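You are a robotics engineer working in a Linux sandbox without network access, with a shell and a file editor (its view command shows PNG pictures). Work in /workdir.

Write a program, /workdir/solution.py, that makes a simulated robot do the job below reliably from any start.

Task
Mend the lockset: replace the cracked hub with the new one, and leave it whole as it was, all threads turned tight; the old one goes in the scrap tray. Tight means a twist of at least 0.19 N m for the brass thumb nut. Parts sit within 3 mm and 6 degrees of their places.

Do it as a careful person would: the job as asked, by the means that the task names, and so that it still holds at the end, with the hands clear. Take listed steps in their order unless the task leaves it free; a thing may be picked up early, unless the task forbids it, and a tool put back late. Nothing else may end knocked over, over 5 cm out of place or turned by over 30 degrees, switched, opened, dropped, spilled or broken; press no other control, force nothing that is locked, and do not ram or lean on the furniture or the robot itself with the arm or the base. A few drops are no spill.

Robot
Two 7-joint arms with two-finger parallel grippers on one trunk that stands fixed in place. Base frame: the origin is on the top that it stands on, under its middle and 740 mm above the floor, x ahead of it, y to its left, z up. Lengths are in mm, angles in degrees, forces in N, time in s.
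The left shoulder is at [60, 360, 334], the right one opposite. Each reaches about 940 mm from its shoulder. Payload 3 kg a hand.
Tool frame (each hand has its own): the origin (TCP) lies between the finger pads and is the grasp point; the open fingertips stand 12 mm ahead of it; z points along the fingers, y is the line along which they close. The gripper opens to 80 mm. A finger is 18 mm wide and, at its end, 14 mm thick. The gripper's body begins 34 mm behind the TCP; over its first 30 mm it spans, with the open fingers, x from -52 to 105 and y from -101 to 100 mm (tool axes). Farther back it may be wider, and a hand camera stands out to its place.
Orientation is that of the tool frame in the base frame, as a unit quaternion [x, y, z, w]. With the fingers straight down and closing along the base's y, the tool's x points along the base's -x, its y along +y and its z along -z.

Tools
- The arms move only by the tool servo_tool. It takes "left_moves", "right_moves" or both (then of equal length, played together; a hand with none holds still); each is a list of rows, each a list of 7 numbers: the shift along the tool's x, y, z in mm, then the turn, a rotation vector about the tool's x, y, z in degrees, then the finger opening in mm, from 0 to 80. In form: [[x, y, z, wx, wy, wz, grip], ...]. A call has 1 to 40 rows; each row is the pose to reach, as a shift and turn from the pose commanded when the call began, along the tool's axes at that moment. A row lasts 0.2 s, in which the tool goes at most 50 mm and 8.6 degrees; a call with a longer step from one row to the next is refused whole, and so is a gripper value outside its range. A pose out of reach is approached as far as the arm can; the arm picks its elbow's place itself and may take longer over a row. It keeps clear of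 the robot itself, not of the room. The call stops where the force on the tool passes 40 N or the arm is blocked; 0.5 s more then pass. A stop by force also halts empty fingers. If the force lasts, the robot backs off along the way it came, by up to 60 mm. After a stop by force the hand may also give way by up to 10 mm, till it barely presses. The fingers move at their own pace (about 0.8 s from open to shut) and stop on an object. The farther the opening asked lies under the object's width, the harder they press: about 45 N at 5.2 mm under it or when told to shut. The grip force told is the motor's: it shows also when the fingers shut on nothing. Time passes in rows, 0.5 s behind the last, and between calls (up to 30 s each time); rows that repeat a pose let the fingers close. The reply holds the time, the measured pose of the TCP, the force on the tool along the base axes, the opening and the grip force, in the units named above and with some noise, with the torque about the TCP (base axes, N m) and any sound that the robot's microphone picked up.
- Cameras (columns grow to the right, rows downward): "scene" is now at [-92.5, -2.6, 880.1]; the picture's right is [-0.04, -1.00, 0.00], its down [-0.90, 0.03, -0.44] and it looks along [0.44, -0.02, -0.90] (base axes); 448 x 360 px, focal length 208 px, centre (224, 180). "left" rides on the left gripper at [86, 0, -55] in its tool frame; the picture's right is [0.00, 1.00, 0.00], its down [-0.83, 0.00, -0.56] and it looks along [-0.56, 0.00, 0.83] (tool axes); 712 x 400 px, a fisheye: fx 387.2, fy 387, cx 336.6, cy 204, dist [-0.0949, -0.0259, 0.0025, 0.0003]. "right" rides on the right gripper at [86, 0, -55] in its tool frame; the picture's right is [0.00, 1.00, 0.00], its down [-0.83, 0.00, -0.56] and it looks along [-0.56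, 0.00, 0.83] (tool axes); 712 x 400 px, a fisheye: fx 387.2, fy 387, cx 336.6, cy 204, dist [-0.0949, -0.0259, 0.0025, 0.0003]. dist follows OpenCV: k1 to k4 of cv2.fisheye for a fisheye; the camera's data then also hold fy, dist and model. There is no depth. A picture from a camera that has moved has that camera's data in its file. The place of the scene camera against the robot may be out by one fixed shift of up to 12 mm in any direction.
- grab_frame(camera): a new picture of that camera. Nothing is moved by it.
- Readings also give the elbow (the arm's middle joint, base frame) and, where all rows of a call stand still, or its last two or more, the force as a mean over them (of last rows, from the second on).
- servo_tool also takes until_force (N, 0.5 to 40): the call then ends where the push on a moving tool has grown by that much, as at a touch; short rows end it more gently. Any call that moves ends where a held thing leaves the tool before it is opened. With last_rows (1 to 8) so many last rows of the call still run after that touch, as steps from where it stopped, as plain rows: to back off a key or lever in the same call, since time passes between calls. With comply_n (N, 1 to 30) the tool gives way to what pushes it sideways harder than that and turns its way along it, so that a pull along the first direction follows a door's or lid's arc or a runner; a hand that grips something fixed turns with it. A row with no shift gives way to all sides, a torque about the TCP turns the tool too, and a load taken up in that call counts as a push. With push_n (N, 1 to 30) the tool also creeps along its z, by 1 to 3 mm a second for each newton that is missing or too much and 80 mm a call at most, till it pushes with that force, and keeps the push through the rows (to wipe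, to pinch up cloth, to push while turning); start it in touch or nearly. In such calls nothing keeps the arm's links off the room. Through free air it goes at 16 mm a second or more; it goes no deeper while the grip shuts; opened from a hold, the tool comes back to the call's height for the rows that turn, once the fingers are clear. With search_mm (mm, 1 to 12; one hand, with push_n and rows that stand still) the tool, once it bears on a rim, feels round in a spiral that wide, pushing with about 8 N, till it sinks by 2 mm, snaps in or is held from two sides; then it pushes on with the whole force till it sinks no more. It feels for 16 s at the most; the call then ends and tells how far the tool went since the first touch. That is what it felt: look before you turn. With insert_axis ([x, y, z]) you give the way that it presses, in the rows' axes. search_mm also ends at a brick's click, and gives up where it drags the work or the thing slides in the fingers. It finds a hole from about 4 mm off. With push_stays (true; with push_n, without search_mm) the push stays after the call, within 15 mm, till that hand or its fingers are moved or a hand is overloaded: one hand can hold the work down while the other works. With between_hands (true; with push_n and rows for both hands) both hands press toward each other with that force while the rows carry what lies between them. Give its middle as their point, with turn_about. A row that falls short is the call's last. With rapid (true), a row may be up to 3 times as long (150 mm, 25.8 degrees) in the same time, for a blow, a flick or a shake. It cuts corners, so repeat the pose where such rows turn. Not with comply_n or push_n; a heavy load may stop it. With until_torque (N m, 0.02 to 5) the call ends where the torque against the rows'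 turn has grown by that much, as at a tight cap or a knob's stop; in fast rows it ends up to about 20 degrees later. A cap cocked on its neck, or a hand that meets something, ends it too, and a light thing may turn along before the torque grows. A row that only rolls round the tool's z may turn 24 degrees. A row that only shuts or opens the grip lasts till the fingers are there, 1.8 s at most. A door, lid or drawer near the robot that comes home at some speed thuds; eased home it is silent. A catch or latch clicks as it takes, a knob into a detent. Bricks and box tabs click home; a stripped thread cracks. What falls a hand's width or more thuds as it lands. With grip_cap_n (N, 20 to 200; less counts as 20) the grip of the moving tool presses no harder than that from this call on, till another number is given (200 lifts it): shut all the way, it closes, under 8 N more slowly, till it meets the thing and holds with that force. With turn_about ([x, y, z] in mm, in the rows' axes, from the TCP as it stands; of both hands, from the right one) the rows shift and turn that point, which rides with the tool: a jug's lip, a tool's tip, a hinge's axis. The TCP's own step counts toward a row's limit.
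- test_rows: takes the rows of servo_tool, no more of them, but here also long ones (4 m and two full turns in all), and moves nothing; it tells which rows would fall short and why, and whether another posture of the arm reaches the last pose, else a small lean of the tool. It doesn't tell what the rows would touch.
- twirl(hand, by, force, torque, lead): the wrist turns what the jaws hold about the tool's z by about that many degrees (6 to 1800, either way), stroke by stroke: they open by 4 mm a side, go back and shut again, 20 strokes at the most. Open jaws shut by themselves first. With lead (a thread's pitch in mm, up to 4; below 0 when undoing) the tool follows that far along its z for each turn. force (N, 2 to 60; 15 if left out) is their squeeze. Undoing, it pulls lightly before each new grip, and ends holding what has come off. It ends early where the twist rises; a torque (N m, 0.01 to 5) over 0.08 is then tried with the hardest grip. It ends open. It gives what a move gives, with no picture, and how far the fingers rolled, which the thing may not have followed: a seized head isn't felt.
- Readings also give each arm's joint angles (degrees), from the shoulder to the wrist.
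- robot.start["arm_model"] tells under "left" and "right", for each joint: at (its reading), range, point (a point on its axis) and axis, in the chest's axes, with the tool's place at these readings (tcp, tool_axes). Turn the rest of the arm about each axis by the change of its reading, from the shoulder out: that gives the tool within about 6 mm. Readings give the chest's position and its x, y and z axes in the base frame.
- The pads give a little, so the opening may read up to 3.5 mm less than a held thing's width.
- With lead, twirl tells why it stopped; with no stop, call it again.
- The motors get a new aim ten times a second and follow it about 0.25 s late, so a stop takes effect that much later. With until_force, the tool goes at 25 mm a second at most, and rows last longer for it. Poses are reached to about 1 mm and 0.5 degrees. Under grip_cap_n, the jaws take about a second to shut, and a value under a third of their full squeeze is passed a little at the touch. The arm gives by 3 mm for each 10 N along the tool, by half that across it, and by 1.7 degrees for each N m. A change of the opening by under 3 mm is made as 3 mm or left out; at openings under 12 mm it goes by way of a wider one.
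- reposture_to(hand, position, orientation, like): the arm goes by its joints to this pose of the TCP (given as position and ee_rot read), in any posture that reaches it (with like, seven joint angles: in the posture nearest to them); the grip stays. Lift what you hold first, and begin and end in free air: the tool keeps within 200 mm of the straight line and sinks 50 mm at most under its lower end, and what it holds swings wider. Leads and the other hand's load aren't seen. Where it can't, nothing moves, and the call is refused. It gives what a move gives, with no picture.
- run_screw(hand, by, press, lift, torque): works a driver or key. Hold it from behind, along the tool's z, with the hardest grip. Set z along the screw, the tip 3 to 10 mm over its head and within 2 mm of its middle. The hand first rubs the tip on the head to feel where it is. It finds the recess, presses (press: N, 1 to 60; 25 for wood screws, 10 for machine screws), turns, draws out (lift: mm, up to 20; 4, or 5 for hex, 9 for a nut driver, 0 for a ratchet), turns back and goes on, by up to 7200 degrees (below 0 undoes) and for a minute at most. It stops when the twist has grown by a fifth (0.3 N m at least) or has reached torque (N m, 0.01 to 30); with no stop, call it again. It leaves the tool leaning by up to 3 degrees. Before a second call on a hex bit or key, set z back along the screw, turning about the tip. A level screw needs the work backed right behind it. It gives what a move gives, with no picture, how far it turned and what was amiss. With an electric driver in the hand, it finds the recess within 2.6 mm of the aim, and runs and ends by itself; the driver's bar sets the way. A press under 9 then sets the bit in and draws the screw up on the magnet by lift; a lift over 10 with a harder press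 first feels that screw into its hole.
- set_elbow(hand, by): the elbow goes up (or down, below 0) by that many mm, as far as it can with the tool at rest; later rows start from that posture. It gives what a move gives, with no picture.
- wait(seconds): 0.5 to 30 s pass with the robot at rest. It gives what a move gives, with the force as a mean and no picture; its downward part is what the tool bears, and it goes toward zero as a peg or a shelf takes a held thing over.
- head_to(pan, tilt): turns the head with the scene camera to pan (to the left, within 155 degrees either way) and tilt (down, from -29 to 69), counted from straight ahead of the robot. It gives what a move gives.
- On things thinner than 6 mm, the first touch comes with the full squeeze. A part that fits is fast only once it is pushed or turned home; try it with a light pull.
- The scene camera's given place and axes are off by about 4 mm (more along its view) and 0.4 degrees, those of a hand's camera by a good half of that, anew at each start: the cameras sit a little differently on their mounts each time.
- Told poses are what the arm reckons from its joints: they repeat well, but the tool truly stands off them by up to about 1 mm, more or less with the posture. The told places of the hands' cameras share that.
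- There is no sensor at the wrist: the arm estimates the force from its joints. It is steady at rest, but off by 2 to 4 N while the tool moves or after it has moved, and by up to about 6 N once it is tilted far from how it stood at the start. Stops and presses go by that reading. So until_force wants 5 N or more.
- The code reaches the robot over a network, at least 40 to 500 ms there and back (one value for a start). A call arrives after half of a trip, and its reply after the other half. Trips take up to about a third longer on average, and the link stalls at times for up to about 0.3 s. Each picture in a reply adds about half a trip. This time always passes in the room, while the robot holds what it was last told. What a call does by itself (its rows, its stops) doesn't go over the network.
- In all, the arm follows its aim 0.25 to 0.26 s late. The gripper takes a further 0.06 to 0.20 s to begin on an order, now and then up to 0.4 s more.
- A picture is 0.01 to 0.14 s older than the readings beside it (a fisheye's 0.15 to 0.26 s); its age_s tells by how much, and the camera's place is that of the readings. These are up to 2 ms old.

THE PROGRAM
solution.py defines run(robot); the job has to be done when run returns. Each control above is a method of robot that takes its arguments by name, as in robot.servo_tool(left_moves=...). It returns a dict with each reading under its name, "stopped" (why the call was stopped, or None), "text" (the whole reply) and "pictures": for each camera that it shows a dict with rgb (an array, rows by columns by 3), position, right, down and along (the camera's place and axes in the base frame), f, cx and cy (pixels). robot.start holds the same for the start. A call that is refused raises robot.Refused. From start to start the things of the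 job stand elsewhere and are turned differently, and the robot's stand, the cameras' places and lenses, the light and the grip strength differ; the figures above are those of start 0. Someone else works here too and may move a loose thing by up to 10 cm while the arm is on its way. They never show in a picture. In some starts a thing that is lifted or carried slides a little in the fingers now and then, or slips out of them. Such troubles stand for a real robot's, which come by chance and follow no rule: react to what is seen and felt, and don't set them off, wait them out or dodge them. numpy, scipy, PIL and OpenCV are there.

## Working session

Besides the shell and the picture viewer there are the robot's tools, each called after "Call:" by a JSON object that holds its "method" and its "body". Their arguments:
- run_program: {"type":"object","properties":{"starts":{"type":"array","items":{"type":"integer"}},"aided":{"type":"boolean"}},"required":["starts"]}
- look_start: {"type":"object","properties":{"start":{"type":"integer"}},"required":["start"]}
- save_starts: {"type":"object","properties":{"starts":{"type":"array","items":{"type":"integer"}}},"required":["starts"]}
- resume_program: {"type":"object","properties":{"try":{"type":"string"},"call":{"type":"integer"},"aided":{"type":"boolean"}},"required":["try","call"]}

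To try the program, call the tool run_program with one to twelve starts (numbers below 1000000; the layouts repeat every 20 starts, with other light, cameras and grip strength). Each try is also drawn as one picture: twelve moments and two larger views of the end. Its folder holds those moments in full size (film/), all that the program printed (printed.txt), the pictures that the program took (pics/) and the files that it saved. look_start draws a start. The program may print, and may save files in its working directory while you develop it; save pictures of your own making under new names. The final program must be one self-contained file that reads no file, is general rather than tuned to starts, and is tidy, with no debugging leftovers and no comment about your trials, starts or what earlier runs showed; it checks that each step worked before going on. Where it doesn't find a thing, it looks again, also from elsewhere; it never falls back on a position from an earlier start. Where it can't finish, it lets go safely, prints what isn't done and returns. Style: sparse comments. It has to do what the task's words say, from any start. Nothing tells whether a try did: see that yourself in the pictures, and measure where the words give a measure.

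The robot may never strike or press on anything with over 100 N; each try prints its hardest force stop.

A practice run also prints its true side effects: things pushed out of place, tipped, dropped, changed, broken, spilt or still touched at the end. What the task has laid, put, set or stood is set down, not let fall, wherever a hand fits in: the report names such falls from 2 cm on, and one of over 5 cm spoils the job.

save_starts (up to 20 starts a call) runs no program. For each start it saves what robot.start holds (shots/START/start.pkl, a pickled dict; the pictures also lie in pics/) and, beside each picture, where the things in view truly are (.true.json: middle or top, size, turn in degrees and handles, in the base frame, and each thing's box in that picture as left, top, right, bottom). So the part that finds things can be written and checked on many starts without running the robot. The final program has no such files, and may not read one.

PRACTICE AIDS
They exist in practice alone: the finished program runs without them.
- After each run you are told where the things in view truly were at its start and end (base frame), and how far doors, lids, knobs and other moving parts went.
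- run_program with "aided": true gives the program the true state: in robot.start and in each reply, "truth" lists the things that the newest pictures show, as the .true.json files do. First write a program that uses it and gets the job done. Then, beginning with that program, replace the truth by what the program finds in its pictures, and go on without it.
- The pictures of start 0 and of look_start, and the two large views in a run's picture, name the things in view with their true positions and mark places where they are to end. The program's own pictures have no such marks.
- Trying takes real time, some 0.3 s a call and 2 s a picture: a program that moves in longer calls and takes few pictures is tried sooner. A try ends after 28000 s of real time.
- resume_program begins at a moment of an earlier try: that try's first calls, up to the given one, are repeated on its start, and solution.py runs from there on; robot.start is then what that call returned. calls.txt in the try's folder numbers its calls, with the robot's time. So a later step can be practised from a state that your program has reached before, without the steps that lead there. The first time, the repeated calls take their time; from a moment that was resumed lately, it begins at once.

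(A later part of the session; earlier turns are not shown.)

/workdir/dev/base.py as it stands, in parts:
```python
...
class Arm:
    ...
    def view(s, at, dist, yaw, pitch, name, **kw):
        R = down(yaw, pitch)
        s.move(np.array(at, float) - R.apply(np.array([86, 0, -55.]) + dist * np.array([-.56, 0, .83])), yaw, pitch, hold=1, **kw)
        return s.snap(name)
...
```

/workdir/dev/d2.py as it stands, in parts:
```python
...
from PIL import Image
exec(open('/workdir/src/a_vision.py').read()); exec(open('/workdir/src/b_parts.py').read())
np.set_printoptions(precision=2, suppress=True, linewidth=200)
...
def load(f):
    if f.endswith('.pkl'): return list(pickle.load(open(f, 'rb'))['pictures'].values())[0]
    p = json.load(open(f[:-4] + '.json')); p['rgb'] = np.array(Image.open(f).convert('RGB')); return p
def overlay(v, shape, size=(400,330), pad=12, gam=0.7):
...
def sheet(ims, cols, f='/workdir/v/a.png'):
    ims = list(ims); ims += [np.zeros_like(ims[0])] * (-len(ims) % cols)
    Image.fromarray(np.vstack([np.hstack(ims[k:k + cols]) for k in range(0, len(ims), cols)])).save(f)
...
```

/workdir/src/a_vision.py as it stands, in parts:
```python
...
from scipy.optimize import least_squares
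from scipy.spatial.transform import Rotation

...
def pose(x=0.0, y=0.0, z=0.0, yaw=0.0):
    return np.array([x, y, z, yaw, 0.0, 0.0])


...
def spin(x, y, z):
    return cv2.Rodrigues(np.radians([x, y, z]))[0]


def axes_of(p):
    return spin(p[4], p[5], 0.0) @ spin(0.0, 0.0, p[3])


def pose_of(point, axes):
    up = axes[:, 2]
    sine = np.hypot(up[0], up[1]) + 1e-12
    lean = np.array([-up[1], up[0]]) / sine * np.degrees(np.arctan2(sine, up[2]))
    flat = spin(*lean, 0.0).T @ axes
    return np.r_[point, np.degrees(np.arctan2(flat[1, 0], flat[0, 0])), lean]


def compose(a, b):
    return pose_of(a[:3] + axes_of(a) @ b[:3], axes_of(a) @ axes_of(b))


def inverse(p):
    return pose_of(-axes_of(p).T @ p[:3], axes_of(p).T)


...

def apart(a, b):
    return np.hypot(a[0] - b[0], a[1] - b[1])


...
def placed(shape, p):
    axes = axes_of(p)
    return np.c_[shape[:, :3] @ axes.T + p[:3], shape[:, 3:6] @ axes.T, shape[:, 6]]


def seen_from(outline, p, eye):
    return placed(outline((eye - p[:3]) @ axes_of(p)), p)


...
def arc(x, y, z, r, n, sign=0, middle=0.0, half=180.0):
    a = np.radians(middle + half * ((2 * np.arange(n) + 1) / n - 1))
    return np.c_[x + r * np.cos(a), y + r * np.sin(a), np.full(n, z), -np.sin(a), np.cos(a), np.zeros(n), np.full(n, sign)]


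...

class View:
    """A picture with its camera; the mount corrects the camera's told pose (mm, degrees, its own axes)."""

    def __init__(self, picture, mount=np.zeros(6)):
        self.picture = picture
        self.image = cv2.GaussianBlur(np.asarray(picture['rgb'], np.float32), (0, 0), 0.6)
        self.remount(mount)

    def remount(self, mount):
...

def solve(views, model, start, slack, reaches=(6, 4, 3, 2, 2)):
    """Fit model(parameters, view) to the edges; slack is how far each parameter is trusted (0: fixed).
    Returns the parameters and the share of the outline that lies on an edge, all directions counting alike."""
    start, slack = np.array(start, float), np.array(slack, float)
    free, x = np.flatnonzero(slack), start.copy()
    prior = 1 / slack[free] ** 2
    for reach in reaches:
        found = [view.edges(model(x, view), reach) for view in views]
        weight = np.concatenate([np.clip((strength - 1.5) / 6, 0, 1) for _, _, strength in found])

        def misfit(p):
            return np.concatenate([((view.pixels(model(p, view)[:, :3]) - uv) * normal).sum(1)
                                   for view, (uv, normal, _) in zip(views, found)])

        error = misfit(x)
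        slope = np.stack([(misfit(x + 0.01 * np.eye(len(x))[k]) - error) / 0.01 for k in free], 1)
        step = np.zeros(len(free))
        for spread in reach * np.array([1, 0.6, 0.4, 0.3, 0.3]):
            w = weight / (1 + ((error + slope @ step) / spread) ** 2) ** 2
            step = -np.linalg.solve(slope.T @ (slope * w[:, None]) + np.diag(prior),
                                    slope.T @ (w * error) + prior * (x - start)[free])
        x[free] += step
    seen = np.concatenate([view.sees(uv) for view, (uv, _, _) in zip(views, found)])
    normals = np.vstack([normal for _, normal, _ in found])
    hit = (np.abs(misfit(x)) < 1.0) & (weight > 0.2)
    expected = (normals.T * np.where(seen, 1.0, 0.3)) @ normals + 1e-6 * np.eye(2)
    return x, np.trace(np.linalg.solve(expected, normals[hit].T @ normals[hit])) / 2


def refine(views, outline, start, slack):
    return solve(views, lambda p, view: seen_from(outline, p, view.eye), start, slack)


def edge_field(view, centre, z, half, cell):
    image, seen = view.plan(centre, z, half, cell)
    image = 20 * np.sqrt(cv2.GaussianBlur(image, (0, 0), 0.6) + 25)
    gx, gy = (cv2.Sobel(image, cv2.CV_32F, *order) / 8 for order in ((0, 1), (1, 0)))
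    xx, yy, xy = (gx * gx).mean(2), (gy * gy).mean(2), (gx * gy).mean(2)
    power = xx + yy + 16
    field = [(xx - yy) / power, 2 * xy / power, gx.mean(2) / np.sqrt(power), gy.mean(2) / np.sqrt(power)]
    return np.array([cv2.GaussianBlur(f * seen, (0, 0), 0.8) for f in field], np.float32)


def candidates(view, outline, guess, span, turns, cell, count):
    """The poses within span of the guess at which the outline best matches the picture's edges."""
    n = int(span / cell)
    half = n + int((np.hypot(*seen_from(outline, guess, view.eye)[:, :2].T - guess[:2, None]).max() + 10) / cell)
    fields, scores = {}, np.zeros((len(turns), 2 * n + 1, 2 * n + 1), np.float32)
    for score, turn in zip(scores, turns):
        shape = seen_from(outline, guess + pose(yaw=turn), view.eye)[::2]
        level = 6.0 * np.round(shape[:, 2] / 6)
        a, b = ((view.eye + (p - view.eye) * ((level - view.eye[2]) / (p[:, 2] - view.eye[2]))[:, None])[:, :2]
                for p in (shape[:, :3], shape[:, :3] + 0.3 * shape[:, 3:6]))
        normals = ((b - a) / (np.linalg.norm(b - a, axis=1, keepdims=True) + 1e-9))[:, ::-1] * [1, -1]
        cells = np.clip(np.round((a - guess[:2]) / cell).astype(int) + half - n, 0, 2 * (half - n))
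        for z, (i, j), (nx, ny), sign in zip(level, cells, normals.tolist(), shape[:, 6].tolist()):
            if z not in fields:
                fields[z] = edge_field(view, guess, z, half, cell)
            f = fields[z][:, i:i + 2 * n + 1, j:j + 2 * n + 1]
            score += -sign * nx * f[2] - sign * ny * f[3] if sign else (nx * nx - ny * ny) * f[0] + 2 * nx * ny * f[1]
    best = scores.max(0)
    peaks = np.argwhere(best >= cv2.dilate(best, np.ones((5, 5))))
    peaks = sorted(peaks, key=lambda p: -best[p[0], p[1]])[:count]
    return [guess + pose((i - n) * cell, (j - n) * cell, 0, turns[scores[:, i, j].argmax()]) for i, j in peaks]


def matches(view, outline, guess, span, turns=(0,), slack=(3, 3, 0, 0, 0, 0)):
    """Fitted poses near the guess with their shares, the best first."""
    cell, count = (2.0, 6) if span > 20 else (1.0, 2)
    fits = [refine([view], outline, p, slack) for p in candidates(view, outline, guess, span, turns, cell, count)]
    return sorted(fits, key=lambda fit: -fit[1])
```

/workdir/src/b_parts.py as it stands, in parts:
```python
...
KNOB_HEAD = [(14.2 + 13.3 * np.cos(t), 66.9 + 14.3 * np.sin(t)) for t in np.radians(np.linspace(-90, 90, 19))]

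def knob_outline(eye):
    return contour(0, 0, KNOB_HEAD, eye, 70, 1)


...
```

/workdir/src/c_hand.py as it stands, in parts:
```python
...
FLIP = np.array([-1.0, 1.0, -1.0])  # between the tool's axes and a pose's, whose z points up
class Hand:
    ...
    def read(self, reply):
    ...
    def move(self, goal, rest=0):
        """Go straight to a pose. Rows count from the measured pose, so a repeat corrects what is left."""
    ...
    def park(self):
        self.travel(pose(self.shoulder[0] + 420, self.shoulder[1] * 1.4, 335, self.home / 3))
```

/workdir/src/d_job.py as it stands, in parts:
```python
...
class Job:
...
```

Call:
{"method": "run_program", "body": {"starts": [0]}}

```text
start 0: the program ran to its end; ended at 84 s after 32 calls; force stops 0; side effects: none; picture: runs/013_start0/film.png
truly, at the start (base frame, mm): new hub middle [225.0, 23.0, 31.0], turned -175.0 degrees; lock cover middle [325.0, 170.0, 49.0], turned -90.0 degrees; knob rose middle [325.0, 138.0, 49.0], turned -90.0 degrees; porcelain door knob middle [325.0, 138.0, 64.0], turned -90.0 degrees; brass thumb nut middle [289.0, 231.0, 50.0], turned -90.0 degrees; brass thumb nut middle [361.0, 109.0, 50.0], turned -90.0 degrees; scrap tray top [405.0, -145.0, 16.0], turned -90.0 degrees; lock leaflet middle [605.0, 170.0, 133.0], turned -90.0 degrees; wax tin middle [890.0, 410.0, 175.0], turned 90.0 degrees; filler spreader middle [831.0, -357.0, 169.0], turned 95.0 degrees; paint brush middle [952.0, -32.0, 167.0], turned 170.0 degrees; wax pad middle [880.0, 570.0, 175.0]; mud pan middle [1000.0, -350.0, 190.0], turned 90.0 degrees; scrap tray middle [405.0, -145.0, 23.0], turned -90.0 degrees
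truly, at the end (base frame, mm): lock cover middle [325.0, 170.0, 49.0], turned -90.0 degrees; knob rose middle [325.0, 138.0, 49.0], turned -90.0 degrees; porcelain door knob middle [325.0, 138.0, 64.0], turned -90.0 degrees; brass thumb nut middle [289.0, 231.0, 50.0], turned -90.0 degrees; brass thumb nut middle [361.0, 109.0, 50.0], turned -90.0 degrees; scrap tray top [405.0, -145.0, 16.0], turned -90.0 degrees; drop cloth middle [424.0, -388.0, 20.0], its own corners [[508.0, -486.0, 6.0], [461.0, -393.0, 1.0], [507.0, -319.0, 38.0], [339.0, -382.0, 2.0]], 18% lying open; filler spreader middle [831.0, -357.0, 169.0], turned 95.0 degrees; scrap tray middle [405.0, -145.0, 23.0], turned -90.0 degrees; lock leaflet middle [605.0, 170.0, 133.0], turned -90.0 degrees; wax tin middle [890.0, 410.0, 175.0], turned 90.0 degrees; wax pad middle [880.0, 570.0, 175.0]; mud pan middle [1000.0, -350.0, 190.0], turned 90.0 degrees
4, 0.0, 1.6] w 30.0 0.0  
[17] 43s r servo 36 {'until_force': 7} [ 560.2 -370.3   12.7   -0.1   -0.1    0.3] j7 -51 F [0.7, 0.9, 0.8] w 30.3 0.3 stopped in row 35 (right hand): the force on the tool changed by as much as was asked;  
LEAN 0 touch at [ 560.2  -370.3    12.7    -0.11   -0.11    0.34]
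[18] 44s r servo 3  [ 559.5 -369.2  109.7   -0.1   -0.3   -0.2] j7 -48 F [0.4, -0.3, -0.3] w 30.0 0.0  
[19] 47s r servo 12  [ 560.5 -370.3  109.3  -90.2    0.2   -0.1] j7 41 F [-0.6, -1.2, 2.2] w 30.0 0.0  
[20] 50s r servo 12  [ 559.3 -369.3  110.8 -168.7   -0.2   -0. ] j7 119 F [-0.3, 0.3, 1.2] w 30.0 0.0  
LEAN 0 the right hand fell short of its goal
[21] 52s r servo 5  [ 560.4 -370.   110.  -179.8    0.3  -30.2] j7 112 F [-1.4, -0.4, 0.3] w 30.0 0.1  
[22] 59s r servo 36 {'until_force': 7} [ 559.6 -370.6   15.2 -179.6    0.3  -30. ] j7 100 F [-0.5, 0.9, 2.6] w 30.0 0.1 stopped in row 33 (right hand): the force on the tool changed by as much as was asked;  
LEAN 30 touch at [ 559.6  -370.6    15.2  -179.64    0.33  -30.02]
[23] 60s r servo 3  [ 560.5 -369.7  110.   179.9    0.1  -30. ] j7 106 F [-1.1, -0.7, 1.0] w 30.0 0.0  
[24] 61s r servo 1  [ 560.3 -369.8  110.1  180.    -0.1  -38.2] j7 97 F [-1.0, -0.7, 1.3] w 30.0 0.2  
[25] 69s r servo 36 {'until_force': 7} [ 559.8 -370.3   15.2  180.    -0.1  -38. ] j7 92 F [-0.1, -0.3, 3.7] w 30.0 0.1 stopped in row 34 (right hand): the force on the tool changed by as much as was asked;  
LEAN 38 touch at [ 559.8  -370.3    15.2   180.     -0.12  -38.03]
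[26] 70s r servo 3  [ 559.9 -369.4  110.6  179.9   -0.3  -38. ] j7 97 F [0.0, 0.3, 1.0] w 30.0 0.0  
[27] 71s r servo 1  [ 560.2 -369.5  109.8 -180.    -0.1  -45.9] j7 89 F [-0.9, -1.6, 1.8] w 30.0 0.1  
[28] 78s r servo 36 {'until_force': 7} [ 560.  -369.2   15.   179.9   -0.   -45.8] j7 85 F [0.0, -0.2, 3.1] w 30.3 0.2 stopped in row 34 (right hand): the force on the tool changed by as much as was asked;  
LEAN 46 touch at [ 560.   -369.2    15.    179.88   -0.05  -45.8 ]
[29] 80s r servo 3  [ 559.3 -370.8  109.7 -179.6    0.3  -45.8] j7 89 F [1.0, 0.1, 1.3] w 30.0 0.0  
[30] 81s r servo 2  [ 560.  -370.   110.3  179.9   -0.1  -55.3] j7 82 F [-0.2, -1.5, 2.6] w 30.0 0.1  
[31] 83s r servo 36 {'until_force': 7} [ 560.1 -369.9   95.6  179.9    0.1  -55.2] j7 88 F [-0.2, -1.0, 3.8] w 30.0 0.1  
LEAN 55 touch at [ 560.1  -369.9    95.6   179.87    0.06  -55.18]
[32] 84s r servo 1  [ 560.1 -370.3  109.7  179.7   -0.   -55.2] j7 88 F [0.6, -1.4, 2.7] w 30.0 0.0  
.
.
.
```

```bash
cd /workdir; grep -E 'LEAN' runs/013_start0/printed.txt | cut -c1-200; sed -n 1,16p runs/013_start0/printed.txt | cut -c1-150
```

```text
LEAN 0 touch at [ 559.5  -369.7    12.4     0.      0.     -0.11]
LEAN -45 touch at [ 560.2  -371.     36.7    -0.12   -0.05  -44.05]
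LEAN -55 touch at [ 561.1  -370.1    95.4     0.      0.24  -55.03]
LEAN -65 touch at [ 560.9  -370.9   109.6     0.13    0.3   -56.72]
LEAN -75 touch at [ 562.3  -371.    109.3     0.      0.12  -56.72]
LEAN 0 touch at [ 560.2  -370.3    12.7    -0.11   -0.11    0.34]
LEAN 0 the right hand fell short of its goal
LEAN 30 touch at [ 559.6  -370.6    15.2  -179.64    0.33  -30.02]
LEAN 38 touch at [ 559.8  -370.3    15.2   180.     -0.12  -38.03]
LEAN 46 touch at [ 560.   -369.2    15.    179.88   -0.05  -45.8 ]
LEAN 55 touch at [ 560.1  -369.9    95.6   179.87    0.06  -55.18]
[1] 3s r servo 9  [ 559.  -370.   109.3    0.     0.    -0.1] j7 -2 F [0.4, 0.2, 1.2] w 30.0 0.1  
[2] 10s r servo 36 {'until_force': 7} [ 559.5 -369.7   12.4    0.     0.    -0.1] j7 -2 F [0.0, 0.4, 1.4] w 30.0 0.0 stopped in row 35 (right hand): t
LEAN 0 touch at [ 559.5  -369.7    12.4     0.      0.     -0.11]
[3] 12s r servo 3  [ 559.5 -369.8  110.1    0.    -0.1   -0.1] j7 -2 F [0.5, 0.1, 1.4] w 30.0 0.1  
[4] 16s r servo 6  [ 560.6 -370.2  109.6   -0.4   -0.1  -44.8] j7 -99 F [-1.1, -1.2, 3.0] w 30.0 0.0  
[5] 22s r servo 36 {'until_force': 7} [ 560.2 -371.    36.7   -0.1   -0.   -44. ] j7 -101 F [1.0, 0.1, 5.6] w 30.0 0.2 stopped in row 27 (right hand):
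LEAN -45 touch at [ 560.2  -371.     36.7    -0.12   -0.05  -44.05]
[6] 23s r servo 2  [ 558.8 -369.3  109.6   -0.1   -0.   -45.4] j7 -99 F [-0.4, -0.9, 1.6] w 30.0 0.0  
[7] 24s r servo 2  [ 560.5 -370.5  109.7    0.     0.2  -55.2] j7 -106 F [-0.2, -0.3, 3.5] w 30.0 0.1  
[8] 26s r servo 36 {'until_force': 7} [ 561.1 -370.1   95.4    0.     0.2  -55. ] j7 -97 F [0.0, -0.1, 3.0] w 30.0 0.1  
LEAN -55 touch at [ 561.1  -370.1    95.4     0.      0.24  -55.03]
[9] 27s r servo 1  [ 560.3 -369.8  109.7    0.4   -0.1  -55.1] j7 -96 F [0.6, 0.3, 3.6] w 30.0 0.2  
[10] 28s r servo 2  [ 560.2 -370.2  110.5    0.1    0.3  -56.7] j7 -93 F [0.9, -1.7, 2.8] w 30.0 0.1  
[11] 29s r servo 36 {'until_force': 7} [ 560.9 -370.9  109.6    0.1    0.3  -56.7] j7 -90 F [0.0, -0.2, 2.6] w 30.0 0.1  
LEAN -65 touch at [ 560.9  -370.9   109.6     0.13    0.3   -56.72]
[12] 30s r servo 2  [ 561.  -370.9  110.3    0.     0.1  -56.7] j7 -92 F [-0.3, -0.7, 3.3] w 30.0 0.0  
```

```bash
cd /workdir; grep -B1 -h 'twirl' runs/011_start8/printed.txt | cut -c1-150 | head -12; for d in runs/00*; do grep -il twirl $d/printed.txt 2>/dev/null; done; grep -h -i 'twirl' runs/00[2-7]*/printed.txt | cut -c1-260 | head -20
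```

```text
[79] 155s r servo 13  [412.8 108.3  61.5 -18.2  -0.4  -0.2] j7 75 F [-0.4, -0.9, 1.4] w 32.6 0.0  
[80] 165s r twirl  {'force': 30, 'by': -900, 'lead': -0.8} [412.7 107.8  66.6 -78.6  -0.3  -0. ] j7 -193 F [0.7, -0.1, -0.7] w 23.8 26.7 it has come o
--
[110] 243s r servo 13  [340.3 230.5  61.8 -10.   -0.3   0. ] j7 79 F [-0.9, -2.0, -0.5] w 32.9 0.1  
[111] 253s r twirl  {'force': 30, 'by': -900, 'lead': -0.8} [340.8 230.5  67.3 -69.9   0.1   0.2] j7 -194 F [-0.2, -1.5, -1.1] w 23.8 26.4 it has come
--
[263] 485s r servo 1  [412.6 108.8  57.5  78.6  -0.1   0.1] j7 -11 F [1.0, -0.4, 0.1] w 33.6 0.1  
[264] 497s r twirl  {'force': 30, 'by': 90, 'torque': 0.28, 'lead': 0.8} [412.7 108.4  57.3  73.2  -0.1   0.1] j7 -6 F [0.3, 0.2, -1.7] w 37.7 0.1 the
--
[311] 592s r servo 1  [339.2 230.4  58.4 117.2   0.3   0.2] j7 -34 F [-0.5, -0.6, -2.2] w 33.6 0.1  
[312] 605s r twirl  {'force': 30, 'by': 90, 'torque': 0.28, 'lead': 0.8} [339.  230.6  58.2 101.8   0.4   0.1] j7 -20 F [1.3, -2.0, -2.3] w 37.7 0.0 t
```

```bash
cd /workdir; python - <<'E'
exec(open('dev/d2.py').read())
import re
fs=sorted(glob.glob(R+'011_start8/pics/*right.png'))
pics=[l for l in open(R+'011_start8/printed.txt').read().split('\n')]
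tags=[]
for i,l in enumerate(pics):
    if 'PIC right' in l: tags.append(pics[i+1][:22])
fs=fs[1:]
print(len(fs),len(tags))
sel=[(f,t) for f,t in zip(fs,tags) if any(k in t for k in ('locate lever','hold lever','locate cracked','locate new','locate lock'))][:6]
print(sel)
sheet([np.array(Image.open(f).convert('RGB'))[::-1,::-1][:, 120:620] for f,t in sel],3)
E
```

```text
42 42
[('/workdir/runs/011_start8/pics/166_right.png', '  * locate lever [358.'), ('/workdir/runs/011_start8/pics/180_right.png', '  * locate cracked hub'), ('/workdir/runs/011_start8/pics/197_right.png', '  * locate lock [377.3'), ('/workdir/runs/011_start8/pics/199_right.png', '  * locate new hub [32'), ('/workdir/runs/011_start8/pics/218_right.png', '  * locate lock [377.4'), ('/workdir/runs/011_start8/pics/220_right.png', '  * locate lever [473.')]
```

View /workdir/v/a.png

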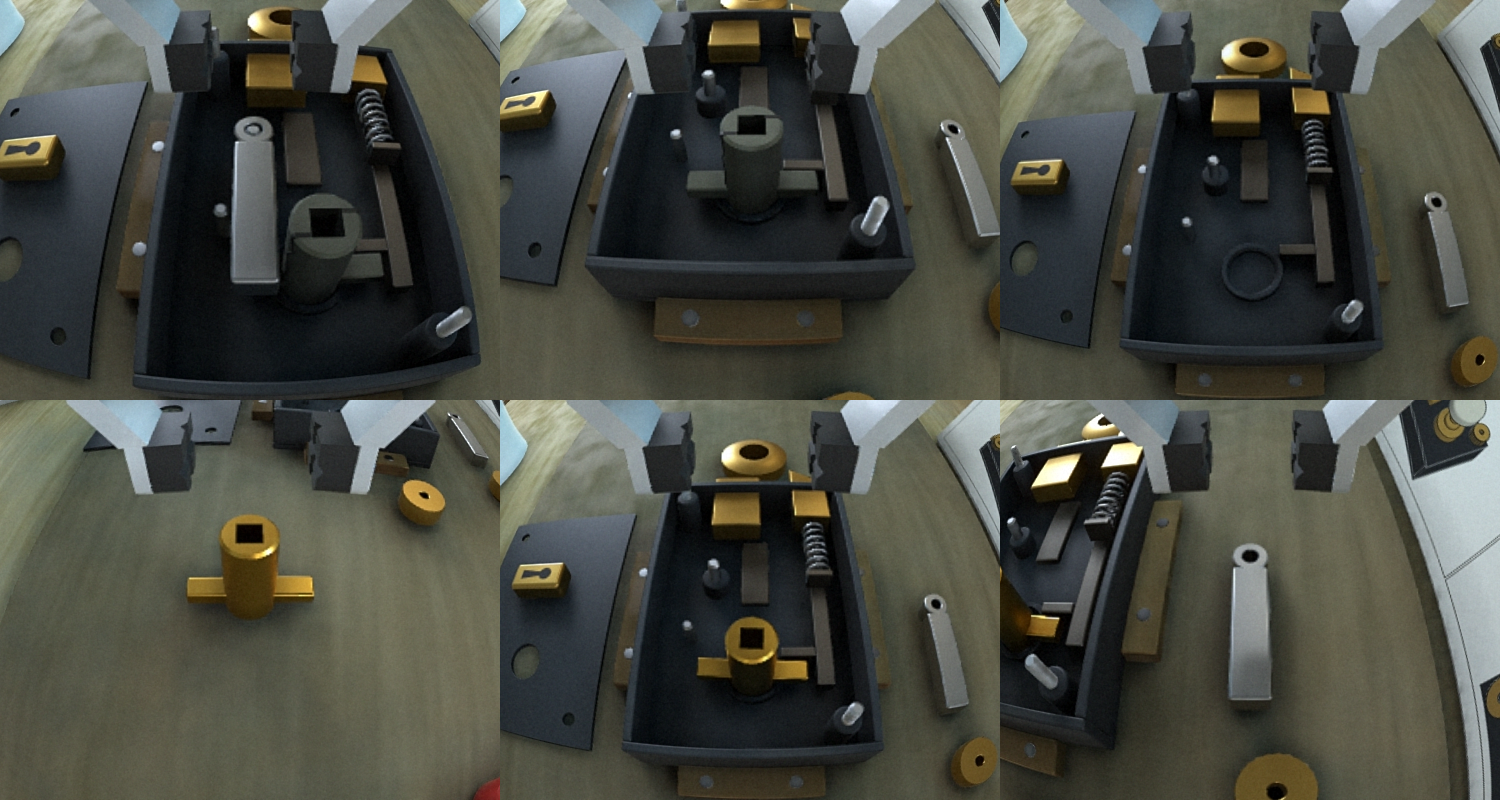

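```bash
cd /workdir; cat > src/x_lean.py <<'E'

def run(robot):
    job = Job(robot); h = job.right
    like = robot.start['right_joint angles']
    def rows(goals):
        out = []
        for g in goals:
            w = compose(inverse(h.pose), g)
            out.append([float(v) for v in np.r_[w[:3] * FLIP, Rotation.from_matrix(axes_of(w)).as_rotvec(degrees=True) * FLIP, 30]])
        return out
    h.move(pose(400, 0, 150, 90))
    t = time.time()
    for p in ((400, 0, 30), (330, 250, 30)):
        for lean in (45, 60, -30):
            line = ''
            for yaw in range(-30, 300, 30):
                g = pose_of(np.array(p, float), axes_of(pose(yaw=yaw)) @ spin(0, lean, 0))
                hi = g + pose(z=120); step = hi - h.pose; step[3] = yaw - 90
                r = robot.test_rows(right_moves=rows([h.pose + step * k / 4 for k in range(1, 5)] + [g]))
                line += '.' if 'short' not in r['text'] or 'No row' in r['text'] else 'x'
                if lean == 60 and p[1] == 0 and yaw in (0, 90, 270): print({k: v for k, v in r.items() if k != 'pictures'})
            print(p, lean, line)
    print(time.time() - t)
    h.move(pose_of(np.array([400., 0, 150]), axes_of(pose(yaw=90)) @ spin(0, -45, 0)))
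    h.park()
    r = robot.wait(seconds=0.5); print(r['right_joint angles'], r['time_s'])
    r = robot.reposture_to(hand='right', position=r['right_position'], orientation=r['right_ee_rot'], like=like)
    print(r['right_joint angles'], r['time_s'], r['stopped'], like)
E
cat src/a_vision.py src/b_parts.py src/c_hand.py src/d_job.py src/z_dev.py src/x_lean.py > solution.py
```

```text
(no output)
```

Call:
{"method": "run_program", "body": {"starts": [0], "aided": true}}

```text
start 0: the program ran to its end; ended at 25 s after 71 calls; force stops 0; side effects: none; picture: runs/014_start0/film.png
truly, at the start (base frame, mm): new hub middle [225.0, 23.0, 31.0], turned -175.0 degrees; lock cover middle [325.0, 170.0, 49.0], turned -90.0 degrees; knob rose middle [325.0, 138.0, 49.0], turned -90.0 degrees; porcelain door knob middle [325.0, 138.0, 64.0], turned -90.0 degrees; brass thumb nut middle [289.0, 231.0, 50.0], turned -90.0 degrees; brass thumb nut middle [361.0, 109.0, 50.0], turned -90.0 degrees; scrap tray top [405.0, -145.0, 16.0], turned -90.0 degrees; lock leaflet middle [605.0, 170.0, 133.0], turned -90.0 degrees; wax tin middle [890.0, 410.0, 175.0], turned 90.0 degrees; filler spreader middle [831.0, -357.0, 169.0], turned 95.0 degrees; paint brush middle [952.0, -32.0, 167.0], turned 170.0 degrees; wax pad middle [880.0, 570.0, 175.0]; mud pan middle [1000.0, -350.0, 190.0], turned 90.0 degrees; scrap tray middle [405.0, -145.0, 23.0], turned -90.0 degrees
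truly, at the end (base frame, mm): new hub middle [225.0, 23.0, 31.0], turned -175.0 degrees; lock cover middle [325.0, 170.0, 49.0], turned -90.0 degrees; knob rose middle [325.0, 138.0, 49.0], turned -90.0 degrees; porcelain door knob middle [325.0, 138.0, 64.0], turned -90.0 degrees; brass thumb nut middle [289.0, 231.0, 50.0], turned -90.0 degrees; brass thumb nut middle [361.0, 109.0, 50.0], turned -90.0 degrees; scrap tray top [405.0, -145.0, 16.0], turned -90.0 degrees; lock leaflet middle [605.0, 170.0, 133.0], turned -90.0 degrees; drop cloth middle [428.0, -390.0, 25.0], its own corners [[508.0, -487.0, 7.0], [461.0, -393.0, 1.0], [510.0, -312.0, 40.0], [346.0, -386.0, 3.0]], 16% lying open; wax tin middle [890.0, 410.0, 175.0], turned 90.0 degrees; wax pad middle [880.0, 570.0, 175.0]; filler spreader middle [831.0, -357.0, 169.0], turned 95.0 degrees
 'text': 'every row is in reach', 'every row is in reach': '', 'truth': [{'name': 'new hub', 'centre': [225.0, 23.0, 31.0], 'size': [19.0, 48.0, 38.0], 'yaw': -175.0, 'tilt': 0, 'foot_top_z': [12.0, 50.0]}, {'name': 'lock cover', 'centre': [325.0, 170.0, 49.0], 'size': [150.0, 100.0, 17.0], 'yaw': -90.0, 'tilt': 0, 'foot_top_z': [40.0, 57.0]}, {'name': 'knob rose', 'centre': [325.0, 138.0, 49.0], 'size': [46.0, 46.0, 12.0], 'yaw': -90.0, 'tilt': 0, 'foot_top_z': [43.0, 56.0]}, {'name': 'porcelain door knob', 'centre': [325.0, 138.0, 64.0], 'size': [54.0, 54.0, 82.0], 'yaw': -90.0, 'tilt': 0, 'foot_top_z': [24.0, 105.0]}, {'name': 'brass thumb nut', 'centre': [289.0, 231.0, 50.0], 'size': [25.0, 25.0, 14.0], 'yaw': -90.0, 'tilt': 0, 'foot_top_z': [43.0, 57.0]}, {'name': 'brass thumb nut', 'centre': [361.0, 109.0, 50.0], 'size': [25.0, 25.0, 14.0], 'yaw': -90.0, 'tilt': 0, 'foot_top_z': [43.0, 57.0]}, {'name': 'scrap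 tray', 'top': [405.0, -145.0, 16.0], 'size': [98.0, 78.0], 'yaw': -90.0}, {'name': 'scrap tray', 'centre': [405.0, -145.0, 23.0], 'size': [110.0, 90.0, 22.0], 'yaw': -90.0, 'tilt': 0, 'foot_top_z': [12.0, 34.0]}, {'name': 'lock case', 'centre': [325.0, 178.0, 34.0], 'size': [167.0, 100.0, 43.0], 'yaw': -90.0, 'tilt': 0, 'foot_top_z': [12.0, 55.0]}, {'name': 'lock work board', 'centre': [325.0, 170.0, 24.0], 'size': [800.0, 340.0, 48.0], 'yaw': -90.0, 'tilt': 0, 'foot_top_z': [0.0, 48.0]}, {'name': 'lock leaflet', 'centre': [605.0, 170.0, 133.0], 'size': [420.0, 193.0, 265.0], 'yaw': -90.0, 'tilt': 0, 'foot_top_z': [0.0, 265.0]}, {'name': 'wax tin', 'centre': [890.0, 410.0, 175.0], 'size': [100.0, 100.0, 30.0], 'yaw': 90.0, 'tilt': 0, 'foot_top_z': [160.0, 190.0]}, {'name': 'wax pad', 'centre': [880.0, 570.0, 175.0], 'corners': [[847.0, 602.0, 178.0], [860.0, 528.0, 179.0], [913.0, 538.0, 179.0], [900.0, 612.0, 179.0]], 'top_z': 190.0}, {'name': 'drop cloth', 'centre': [428.0, -390.0, 25.0], 'corners': [[365.0, -283.0, 16.0], [443.0, -516.0, 1.0], [493.0, -513.0, 20.0], [495.0, -282.0, 31.0]], 'top_z': 86.0, 'own_corners': [[508.0, -487.0, 7.0], [461.0, -393.0, 1.0], [510.0, -312.0, 40.0], [346.0, -386.0, 3.0]], 'lies_open': 0.16}]}
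(400, 0, 30) 60 .........x.
(400, 0, 30) -30 ..........x
(330, 250, 30) 45 ..xxxxxx...
(330, 250, 30) 60 ..xxxxxx.x.
(330, 250, 30) -30 x.........x
26.597607374191284
[-51.5, -20.8, 30.4, 137.2, 11.9, 61.4, -58.7] 22.2
[29.0, -25.3, -44.2, 136.9, -19.6, 63.1, -33.7] 25.4 None [14.3, 15.8, 6.1, 91.4, -1.8, 72.8, 20.6]
```

```bash
cd /workdir; sed "s/'truth':.*//" runs/014_start0/printed.txt | cut -c1-420
```

```text
(400, 0, 30) 45 ...........
{'stopped': None, 'text': 'every row is in reach', 'every row is in reach': '', 
{'stopped': None, 'text': 'every row is in reach', 'every row is in reach': '', 
{'stopped': None, 'text': 'every row is in reach', 'every row is in reach': '', 
(400, 0, 30) 60 .........x.
(400, 0, 30) -30 ..........x
(330, 250, 30) 45 ..xxxxxx...
(330, 250, 30) 60 ..xxxxxx.x.
(330, 250, 30) -30 x.........x
26.597607374191284
[-51.5, -20.8, 30.4, 137.2, 11.9, 61.4, -58.7] 22.2
[29.0, -25.3, -44.2, 136.9, -19.6, 63.1, -33.7] 25.4 None [14.3, 15.8, 6.1, 91.4, -1.8, 72.8, 20.6]
```

```bash
cd /workdir; cp -r src src_v1; python - <<'E'
import re
s=open('src/a_vision.py').read()
s=s.replace("from scipy.spatial.transform import Rotation","from scipy.spatial import ConvexHull\nfrom scipy.spatial.transform import Rotation")
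s=s.replace('''def apart(a, b):''','''def leaning(angle):
    return np.array([0, 0, 0, 0, 0, angle], float)


def tilt(p):
    return np.hypot(p[4], p[5])


def carried(points, p):
    return points @ axes_of(p).T + p[:3]


def apart(a, b):''')
s=s.replace('''class View:''','''def turned(profile):
    return np.vstack([arc(0, 0, z, r, 24)[:, :3] for r, z in profile])


def block(xs, ys, zs):
    return np.array([(x, y, z) for x in xs for y in ys for z in zs], float)


class Solid:
    """Something made of convex bodies, each given by its corners."""

    def __init__(self, *bodies):
        self.bodies, self.points = bodies, np.vstack(bodies)
        self.hulls = [ConvexHull(body) for body in bodies]
        self.middle = (self.points.min(0) + self.points.max(0)) / 2

    def outline(self, eye):
        """The silhouette and the sharp edges in view from any side."""
        edges = []
        for hull in self.hulls:
            normals, beside = hull.equations[:, :3], hull.neighbors
            front = hull.equations @ np.r_[eye, 1] > 0
            sharp = ((normals[:, None] * normals[beside]).sum(2) < 0.6) & (beside > np.arange(len(beside))[:, None])
            for face, k in np.argwhere(front[:, None] & (~front[beside] | sharp)):
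                a, b = hull.points[np.delete(hull.simplices[face], k)]
                edges.append(line(a, b, int(np.linalg.norm(b - a) / 2.5) + 1))
        shape = np.vstack(edges)
        for hull in self.hulls:
            outside = shape[:, :3] @ hull.equations[:, :3].T + hull.equations[:, 3] + 0.1
            rate = (eye - shape[:, :3]) @ hull.equations[:, :3].T + 1e-9
            crossing = -outside / rate
            shape = shape[np.where(rate < 0, crossing, 0).max(1) > np.where(rate > 0, crossing, 1).min(1)]
        return shape


class View:''')
s=s.replace('''def refine(views, outline, start, slack):
    return solve(views, lambda p, view: seen_from(outline, p, view.eye), start, slack)
''','''def refine(views, outline, start, slack, reaches=NEAR):
    shapes = {view: outline((view.eye - start[:3]) @ axes_of(start)) for view in views}
    return solve(views, lambda p, view: placed(shapes[view], p), start, slack, reaches)
''')
s=s.replace("def solve(views, model, start, slack, reaches=(6, 4, 3, 2, 2)):","NEAR, FAR = (6, 4, 3, 2, 2), (10, 7, 4, 3, 2)\n\n\ndef solve(views, model, start, slack, reaches=NEAR):")
open('src/a_vision.py','w').write(s)
s=open('src/b_parts.py').read()
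s=s.replace('''

def knob_outline(eye):''','''
KNOB = Solid(turned(KNOB_HEAD), turned([(13.8, 32), (13.8, 42)]), turned([(9, 42), (9, 53)]), block((-4, 4), (-4, 4), (0, 32)))
ROSE = Solid(turned([(23, 0), (23, 9.6), (12, 12.9)]))
NUT = Solid(turned([(12.1, 4), (12.1, 14)]), turned([(7.5, 0), (7.5, 4)]))
COVER = Solid(block((-50, 50), (-75, 75), (0, 3)), block((-16, 16), (8, 26), (3, 17.5)))
LEVER = Solid(block((-6.7, 6.7), (-58, -6), (0.5, 12)), turned([(7, 0), (7, 12.5)]))
HUB = Solid(turned([(9.4, 0), (9.4, 38)]), block((-24, 24), (-4.5, 4.5), (3, 9.3)))


def knob_outline(eye):''',1)
open('src/b_parts.py','w').write(s)
E
grep -E 'mount' runs/010_start1/printed.txt runs/011_start2/printed.txt | cut -c1-260
cat > dev/w1.py <<'E'
exec(open('/workdir/dev/d2.py').read())
import re
def mounts(run):
    ls=[l for l in open(R+run+'/printed.txt') if '* mount' in l]
    return [np.array(re.findall(r'\[(.*?)\]',l)[1].split(),float)[6:] for l in ls]
def rest(solid, lean):
    p=np.r_[0,0,0,0,lean]; pts=carried(solid.points,p); mid=carried(solid.middle,p)
    return p-pose(mid[0],mid[1],pts[:,2].min())
if __name__=='__main__':
    ims=[]
    for run,fs,m,solid,lean,g in (('010_start1',['033_left','036_left','038_left'],0,KNOB,(67,0),(537,223)),('011_start2',['285_right','287_right'],1,NUT,(90,0),(361,234))):
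        views=[View(load(R+run+'/pics/'+f+'.png'),mounts(run)[m]) for f in fs]
        r=rest(solid,lean); out=lambda eye: seen_from(solid.outline,r,eye)
        t=time.time()
        fits=[refine(views,out,c,(5,5,5,8,5,5),FAR) for c in candidates(views[0],out,pose(*g,12),40,np.arange(0,360,10),2.0,3)]
        fits=[refine(views,out,f[0],(5,5,5,8,5,5)) for f in fits]
        print(time.time()-t,fits)
        p=max(fits,key=lambda f:f[1])[0]; print(compose(p,r))
        ims+=[overlay(v,seen_from(out,p,v.eye)) for v in views]
    sheet(ims,3)
E
python dev/w1.py
```

```text
runs/010_start1/printed.txt:  * mount [374.85  71.22   0.     0.01  -0.02   0.02   0.6    2.55   1.43   0.32   0.21  -0.13] [374.83  71.23   0.    -0.03  -0.07   0.05   0.63   2.43   1.44   0.36   0.21  -0.13] 0.76
runs/011_start2/printed.txt:  * mount [375.98 119.83   0.    -0.11  -0.01   0.02   0.34  -0.92  -1.93   0.31  -0.24  -0.13] [375.99 119.81   0.    -0.15  -0.04   0.09   0.75  -0.82  -1.96   0.29  -0.13  -0.14] 0.68
runs/011_start2/printed.txt:  * mount [374.37 119.58   0.     0.14  -0.02   0.02   0.68  -0.62  -0.7    0.17  -0.21   0.23] [374.33 119.57   0.     0.12  -0.07   0.07   0.5   -0.47  -0.71   0.13  -0.27   0.22] 0.85
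0.7538173198699951 [(array([536.12, 223.15,   7.58, 327.25,  -3.68,  -0.02]), np.float64(0.6613784061769303)), (array([534.83, 186.03,  10.14, 206.35,   1.91,  -4.36]), np.float64(0.44898002863228414)), (array([553.23, 218.59,  11.49, 160.73,  -6.71,   3.77]), np.float64(0.2676551938113499))]
[556.33 254.75   9.25 -31.44  53.2  -35.45]
0.2955296039581299 [(array([364.74, 218.09,  23.94, 269.08,   1.21,   0.64]), np.float64(0.4066681154644297)), (array([374.22, 224.07,  10.98, 105.39,   1.75,  -4.5 ]), np.float64(0.2762554336139867)), (array([354.8 , 242.83,  -5.06, 212.31,  -6.57,  -3.73]), np.float64(0.3210562347490282))]
[371.87 217.72  35.85 -92.12  -1.43 -89.33]
```

View /workdir/v/a.png

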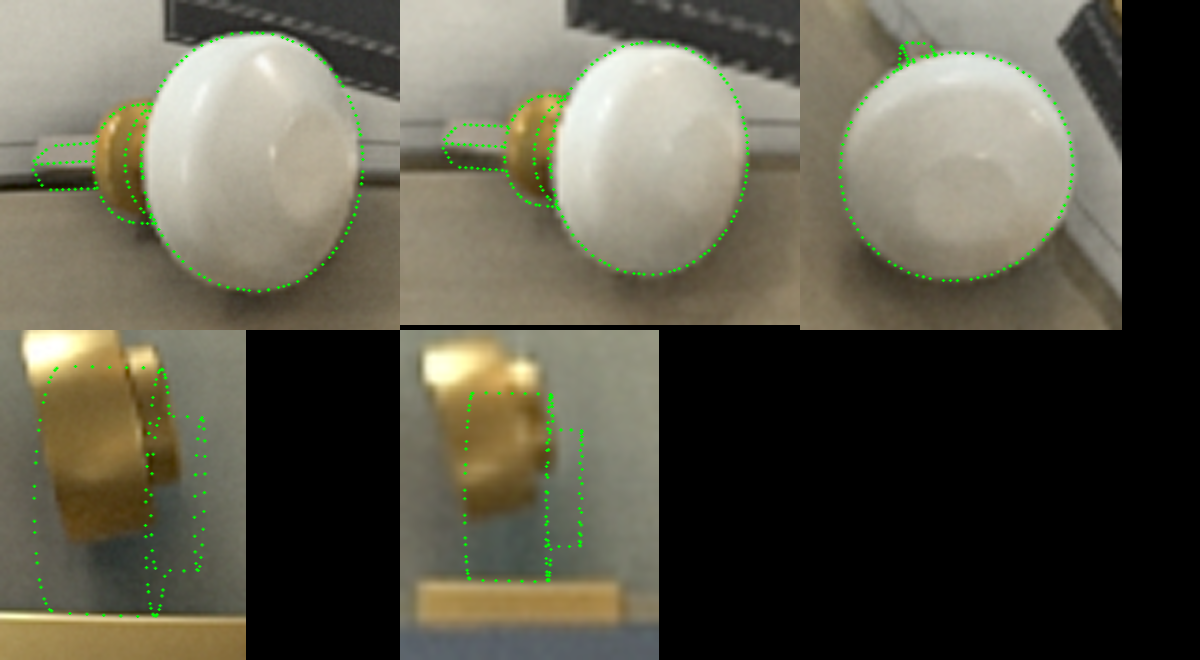

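```bash
cd /workdir; cat > dev/w2.py <<'E'
exec(open('/workdir/dev/w1.py').read().split("if __name__")[0])
run='011_start2'
views=[View(load(R+run+'/pics/'+f+'.png'),mounts(run)[1]) for f in ['285_right','287_right']]
r=rest(NUT,(90,0)); out=lambda eye: seen_from(NUT.outline,r,eye)
cs=candidates(views[0],out,pose(361,234,12),40,np.arange(0,360,10),2.0,8)
for c in cs: print(c, *refine(views[:1],out,c,(3,3,0,5,0,0)), *refine(views,out,c,(5,5,5,8,5,5),FAR))
p,s=refine(views,out,pose(360,234,12,282),(3,3,1,5,0,0)); print(p,s)
ims=[overlay(v,seen_from(out,p,v.eye)) for v in views]
f=edge_field(views[0],pose(361,234),24,35,2.0)
e=np.hypot(f[0],f[1]); ims.append(cv2.resize(np.dstack([(e*255).clip(0,255).astype(np.uint8)]*3),(400,330),interpolation=0))
sheet(ims,3)
E
python dev/w2.py
```

```text
[365. 224.  12. 270.   0.   0.] [364.09 223.22  12.   269.48   0.     0.  ] 0.2780901091793821 [364.57 218.44  23.12 268.82   0.87   0.59] 0.4132096741880362
[375. 226.  12. 110.   0.   0.] [374.37 224.51  12.   111.86   0.     0.  ] 0.16877222311386028 [374.25 224.75  10.37 105.6    1.59  -4.4 ] 0.30067486968568763
[357. 234.  12. 200.   0.   0.] [355.4  233.79  12.   201.71   0.     0.  ] 0.2658203811159244 [355.08 240.53  -1.32 207.21  -6.05  -3.75] 0.30223615850069063
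[327. 194.  12.  10.   0.   0.] [327.28 195.05  12.     1.84   0.     0.  ] 0.28775607302505346 [325.34 194.88   8.04   0.68  -4.12  -1.9 ] 0.2937371052167962
[351. 224.  12. 270.   0.   0.] [351.68 223.21  12.   268.47   0.     0.  ] 0.1690893466194512 [350.9  224.42   8.5  285.43  -0.82   2.85] 0.3540726710920975
[353. 250.  12. 190.   0.   0.] [351.91 248.68  12.   192.81   0.     0.  ] 0.14143758963853736 [355.43 251.58  17.14 192.92  23.73   5.19] 0.24623577090302173
[341. 236.  12. 270.   0.   0.] [342.99 234.19  12.   269.66   0.     0.  ] 0.06075980052169877 [345.44 230.7   10.78 286.32   0.8    2.11] 0.17407848680271776
[387. 196.  12. 350.   0.   0.] [385.82 196.05  12.   352.23   0.     0.  ] 0.06286849211652232 [387.14 198.48  15.81 354.76  10.04  -0.97] 0.134257691865431
[360.07 233.5   11.78 285.4    0.     0.  ] 0.800731739837305
```

View /workdir/v/a.png

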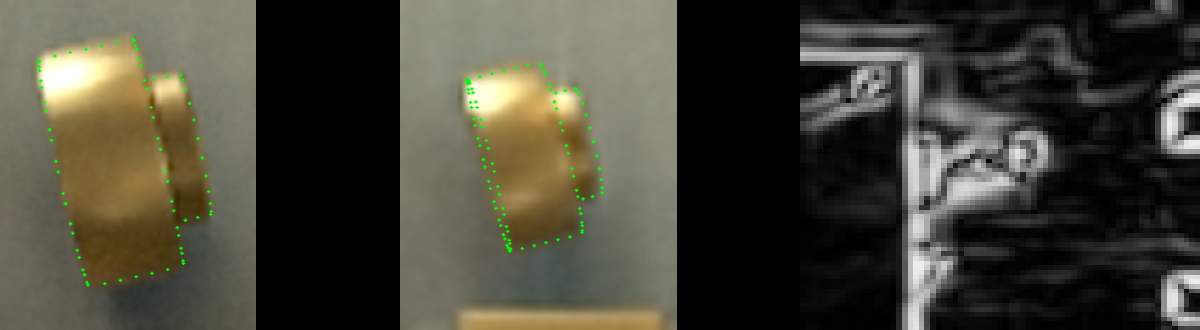

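```bash
cd /workdir; cat > dev/w2.py <<'E'
exec(open('/workdir/dev/w1.py').read().split("if __name__")[0])
src=open('/workdir/src/a_vision.py').read()
run='011_start2'
views=[View(load(R+run+'/pics/'+f+'.png'),mounts(run)[1]) for f in ['285_right','287_right']]
r=rest(NUT,(90,0)); out=lambda eye: seen_from(NUT.outline,r,eye)
part=src[src.index('def edge_field'):src.index('def matches')]
part=part.replace("    best = scores.max(0)","        score /= len(shape)\n    best = scores.max(0)").replace("scores[:, i, j].argmax()])","scores[:, i, j].argmax()]) + np.r_[0,0,0,0,0,best[i,j]*0.01]")
for chroma in (0,2):
  exec(part.replace("    gx, gy =",f"    image += {chroma} * (image - image.mean(2, keepdims=True))\n    gx, gy ="))
  for v,cell,span in ((0,2.0,40),(0,1.25,40),(0,0.8,40),(1,2.0,150),(1,1.4,150),(1,1.0,150)):
    t=time.time();cs=candidates(views[v],out,pose(361,234,12),span,np.arange(0,360,10),cell,12)
    print(chroma,v,cell,round(time.time()-t,1),[('*' if apart(c,(360,233.5))<3 else '')+str(int(c[5]*1e4)) for c in cs])
E
python dev/w2.py
```

```text
0 0 2.0 0.2 ['38', '33', '31', '25', '19', '18', '17', '17', '14', '13', '10', '10']
0 0 1.25 0.2 ['*43', '41', '39', '29', '28', '27', '27', '22', '21', '20', '18', '18']
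0 0 0.8 0.3 ['*46', '37', '37', '35', '35', '26', '25', '24', '23', '21', '20', '20']
0 1 2.0 0.4 ['34', '34', '34', '34', '33', '31', '31', '30', '30', '29', '29', '28']
0 1 1.4 0.9 ['38', '36', '33', '32', '27', '27', '26', '26', '26', '26', '26', '25']
0 1 1.0 1.0 ['40', '*36', '34', '33', '32', '29', '25', '24', '24', '24', '23', '23']
2 0 2.0 0.3 ['*44', '39', '35', '27', '19', '16', '15', '15', '14', '13', '12', '11']
2 0 1.25 0.3 ['*52', '44', '41', '30', '30', '27', '26', '22', '21', '20', '19', '19']
2 0 0.8 0.4 ['*56', '45', '44', '44', '38', '38', '37', '37', '28', '28', '27', '26']
2 1 2.0 0.5 ['47', '45', '42', '41', '39', '39', '38', '37', '37', '37', '36', '36']
2 1 1.4 0.5 ['43', '*42', '41', '40', '40', '39', '39', '35', '35', '35', '34', '33']
2 1 1.0 0.6 ['*47', '43', '37', '37', '37', '35', '34', '34', '34', '33', '33', '32']
```

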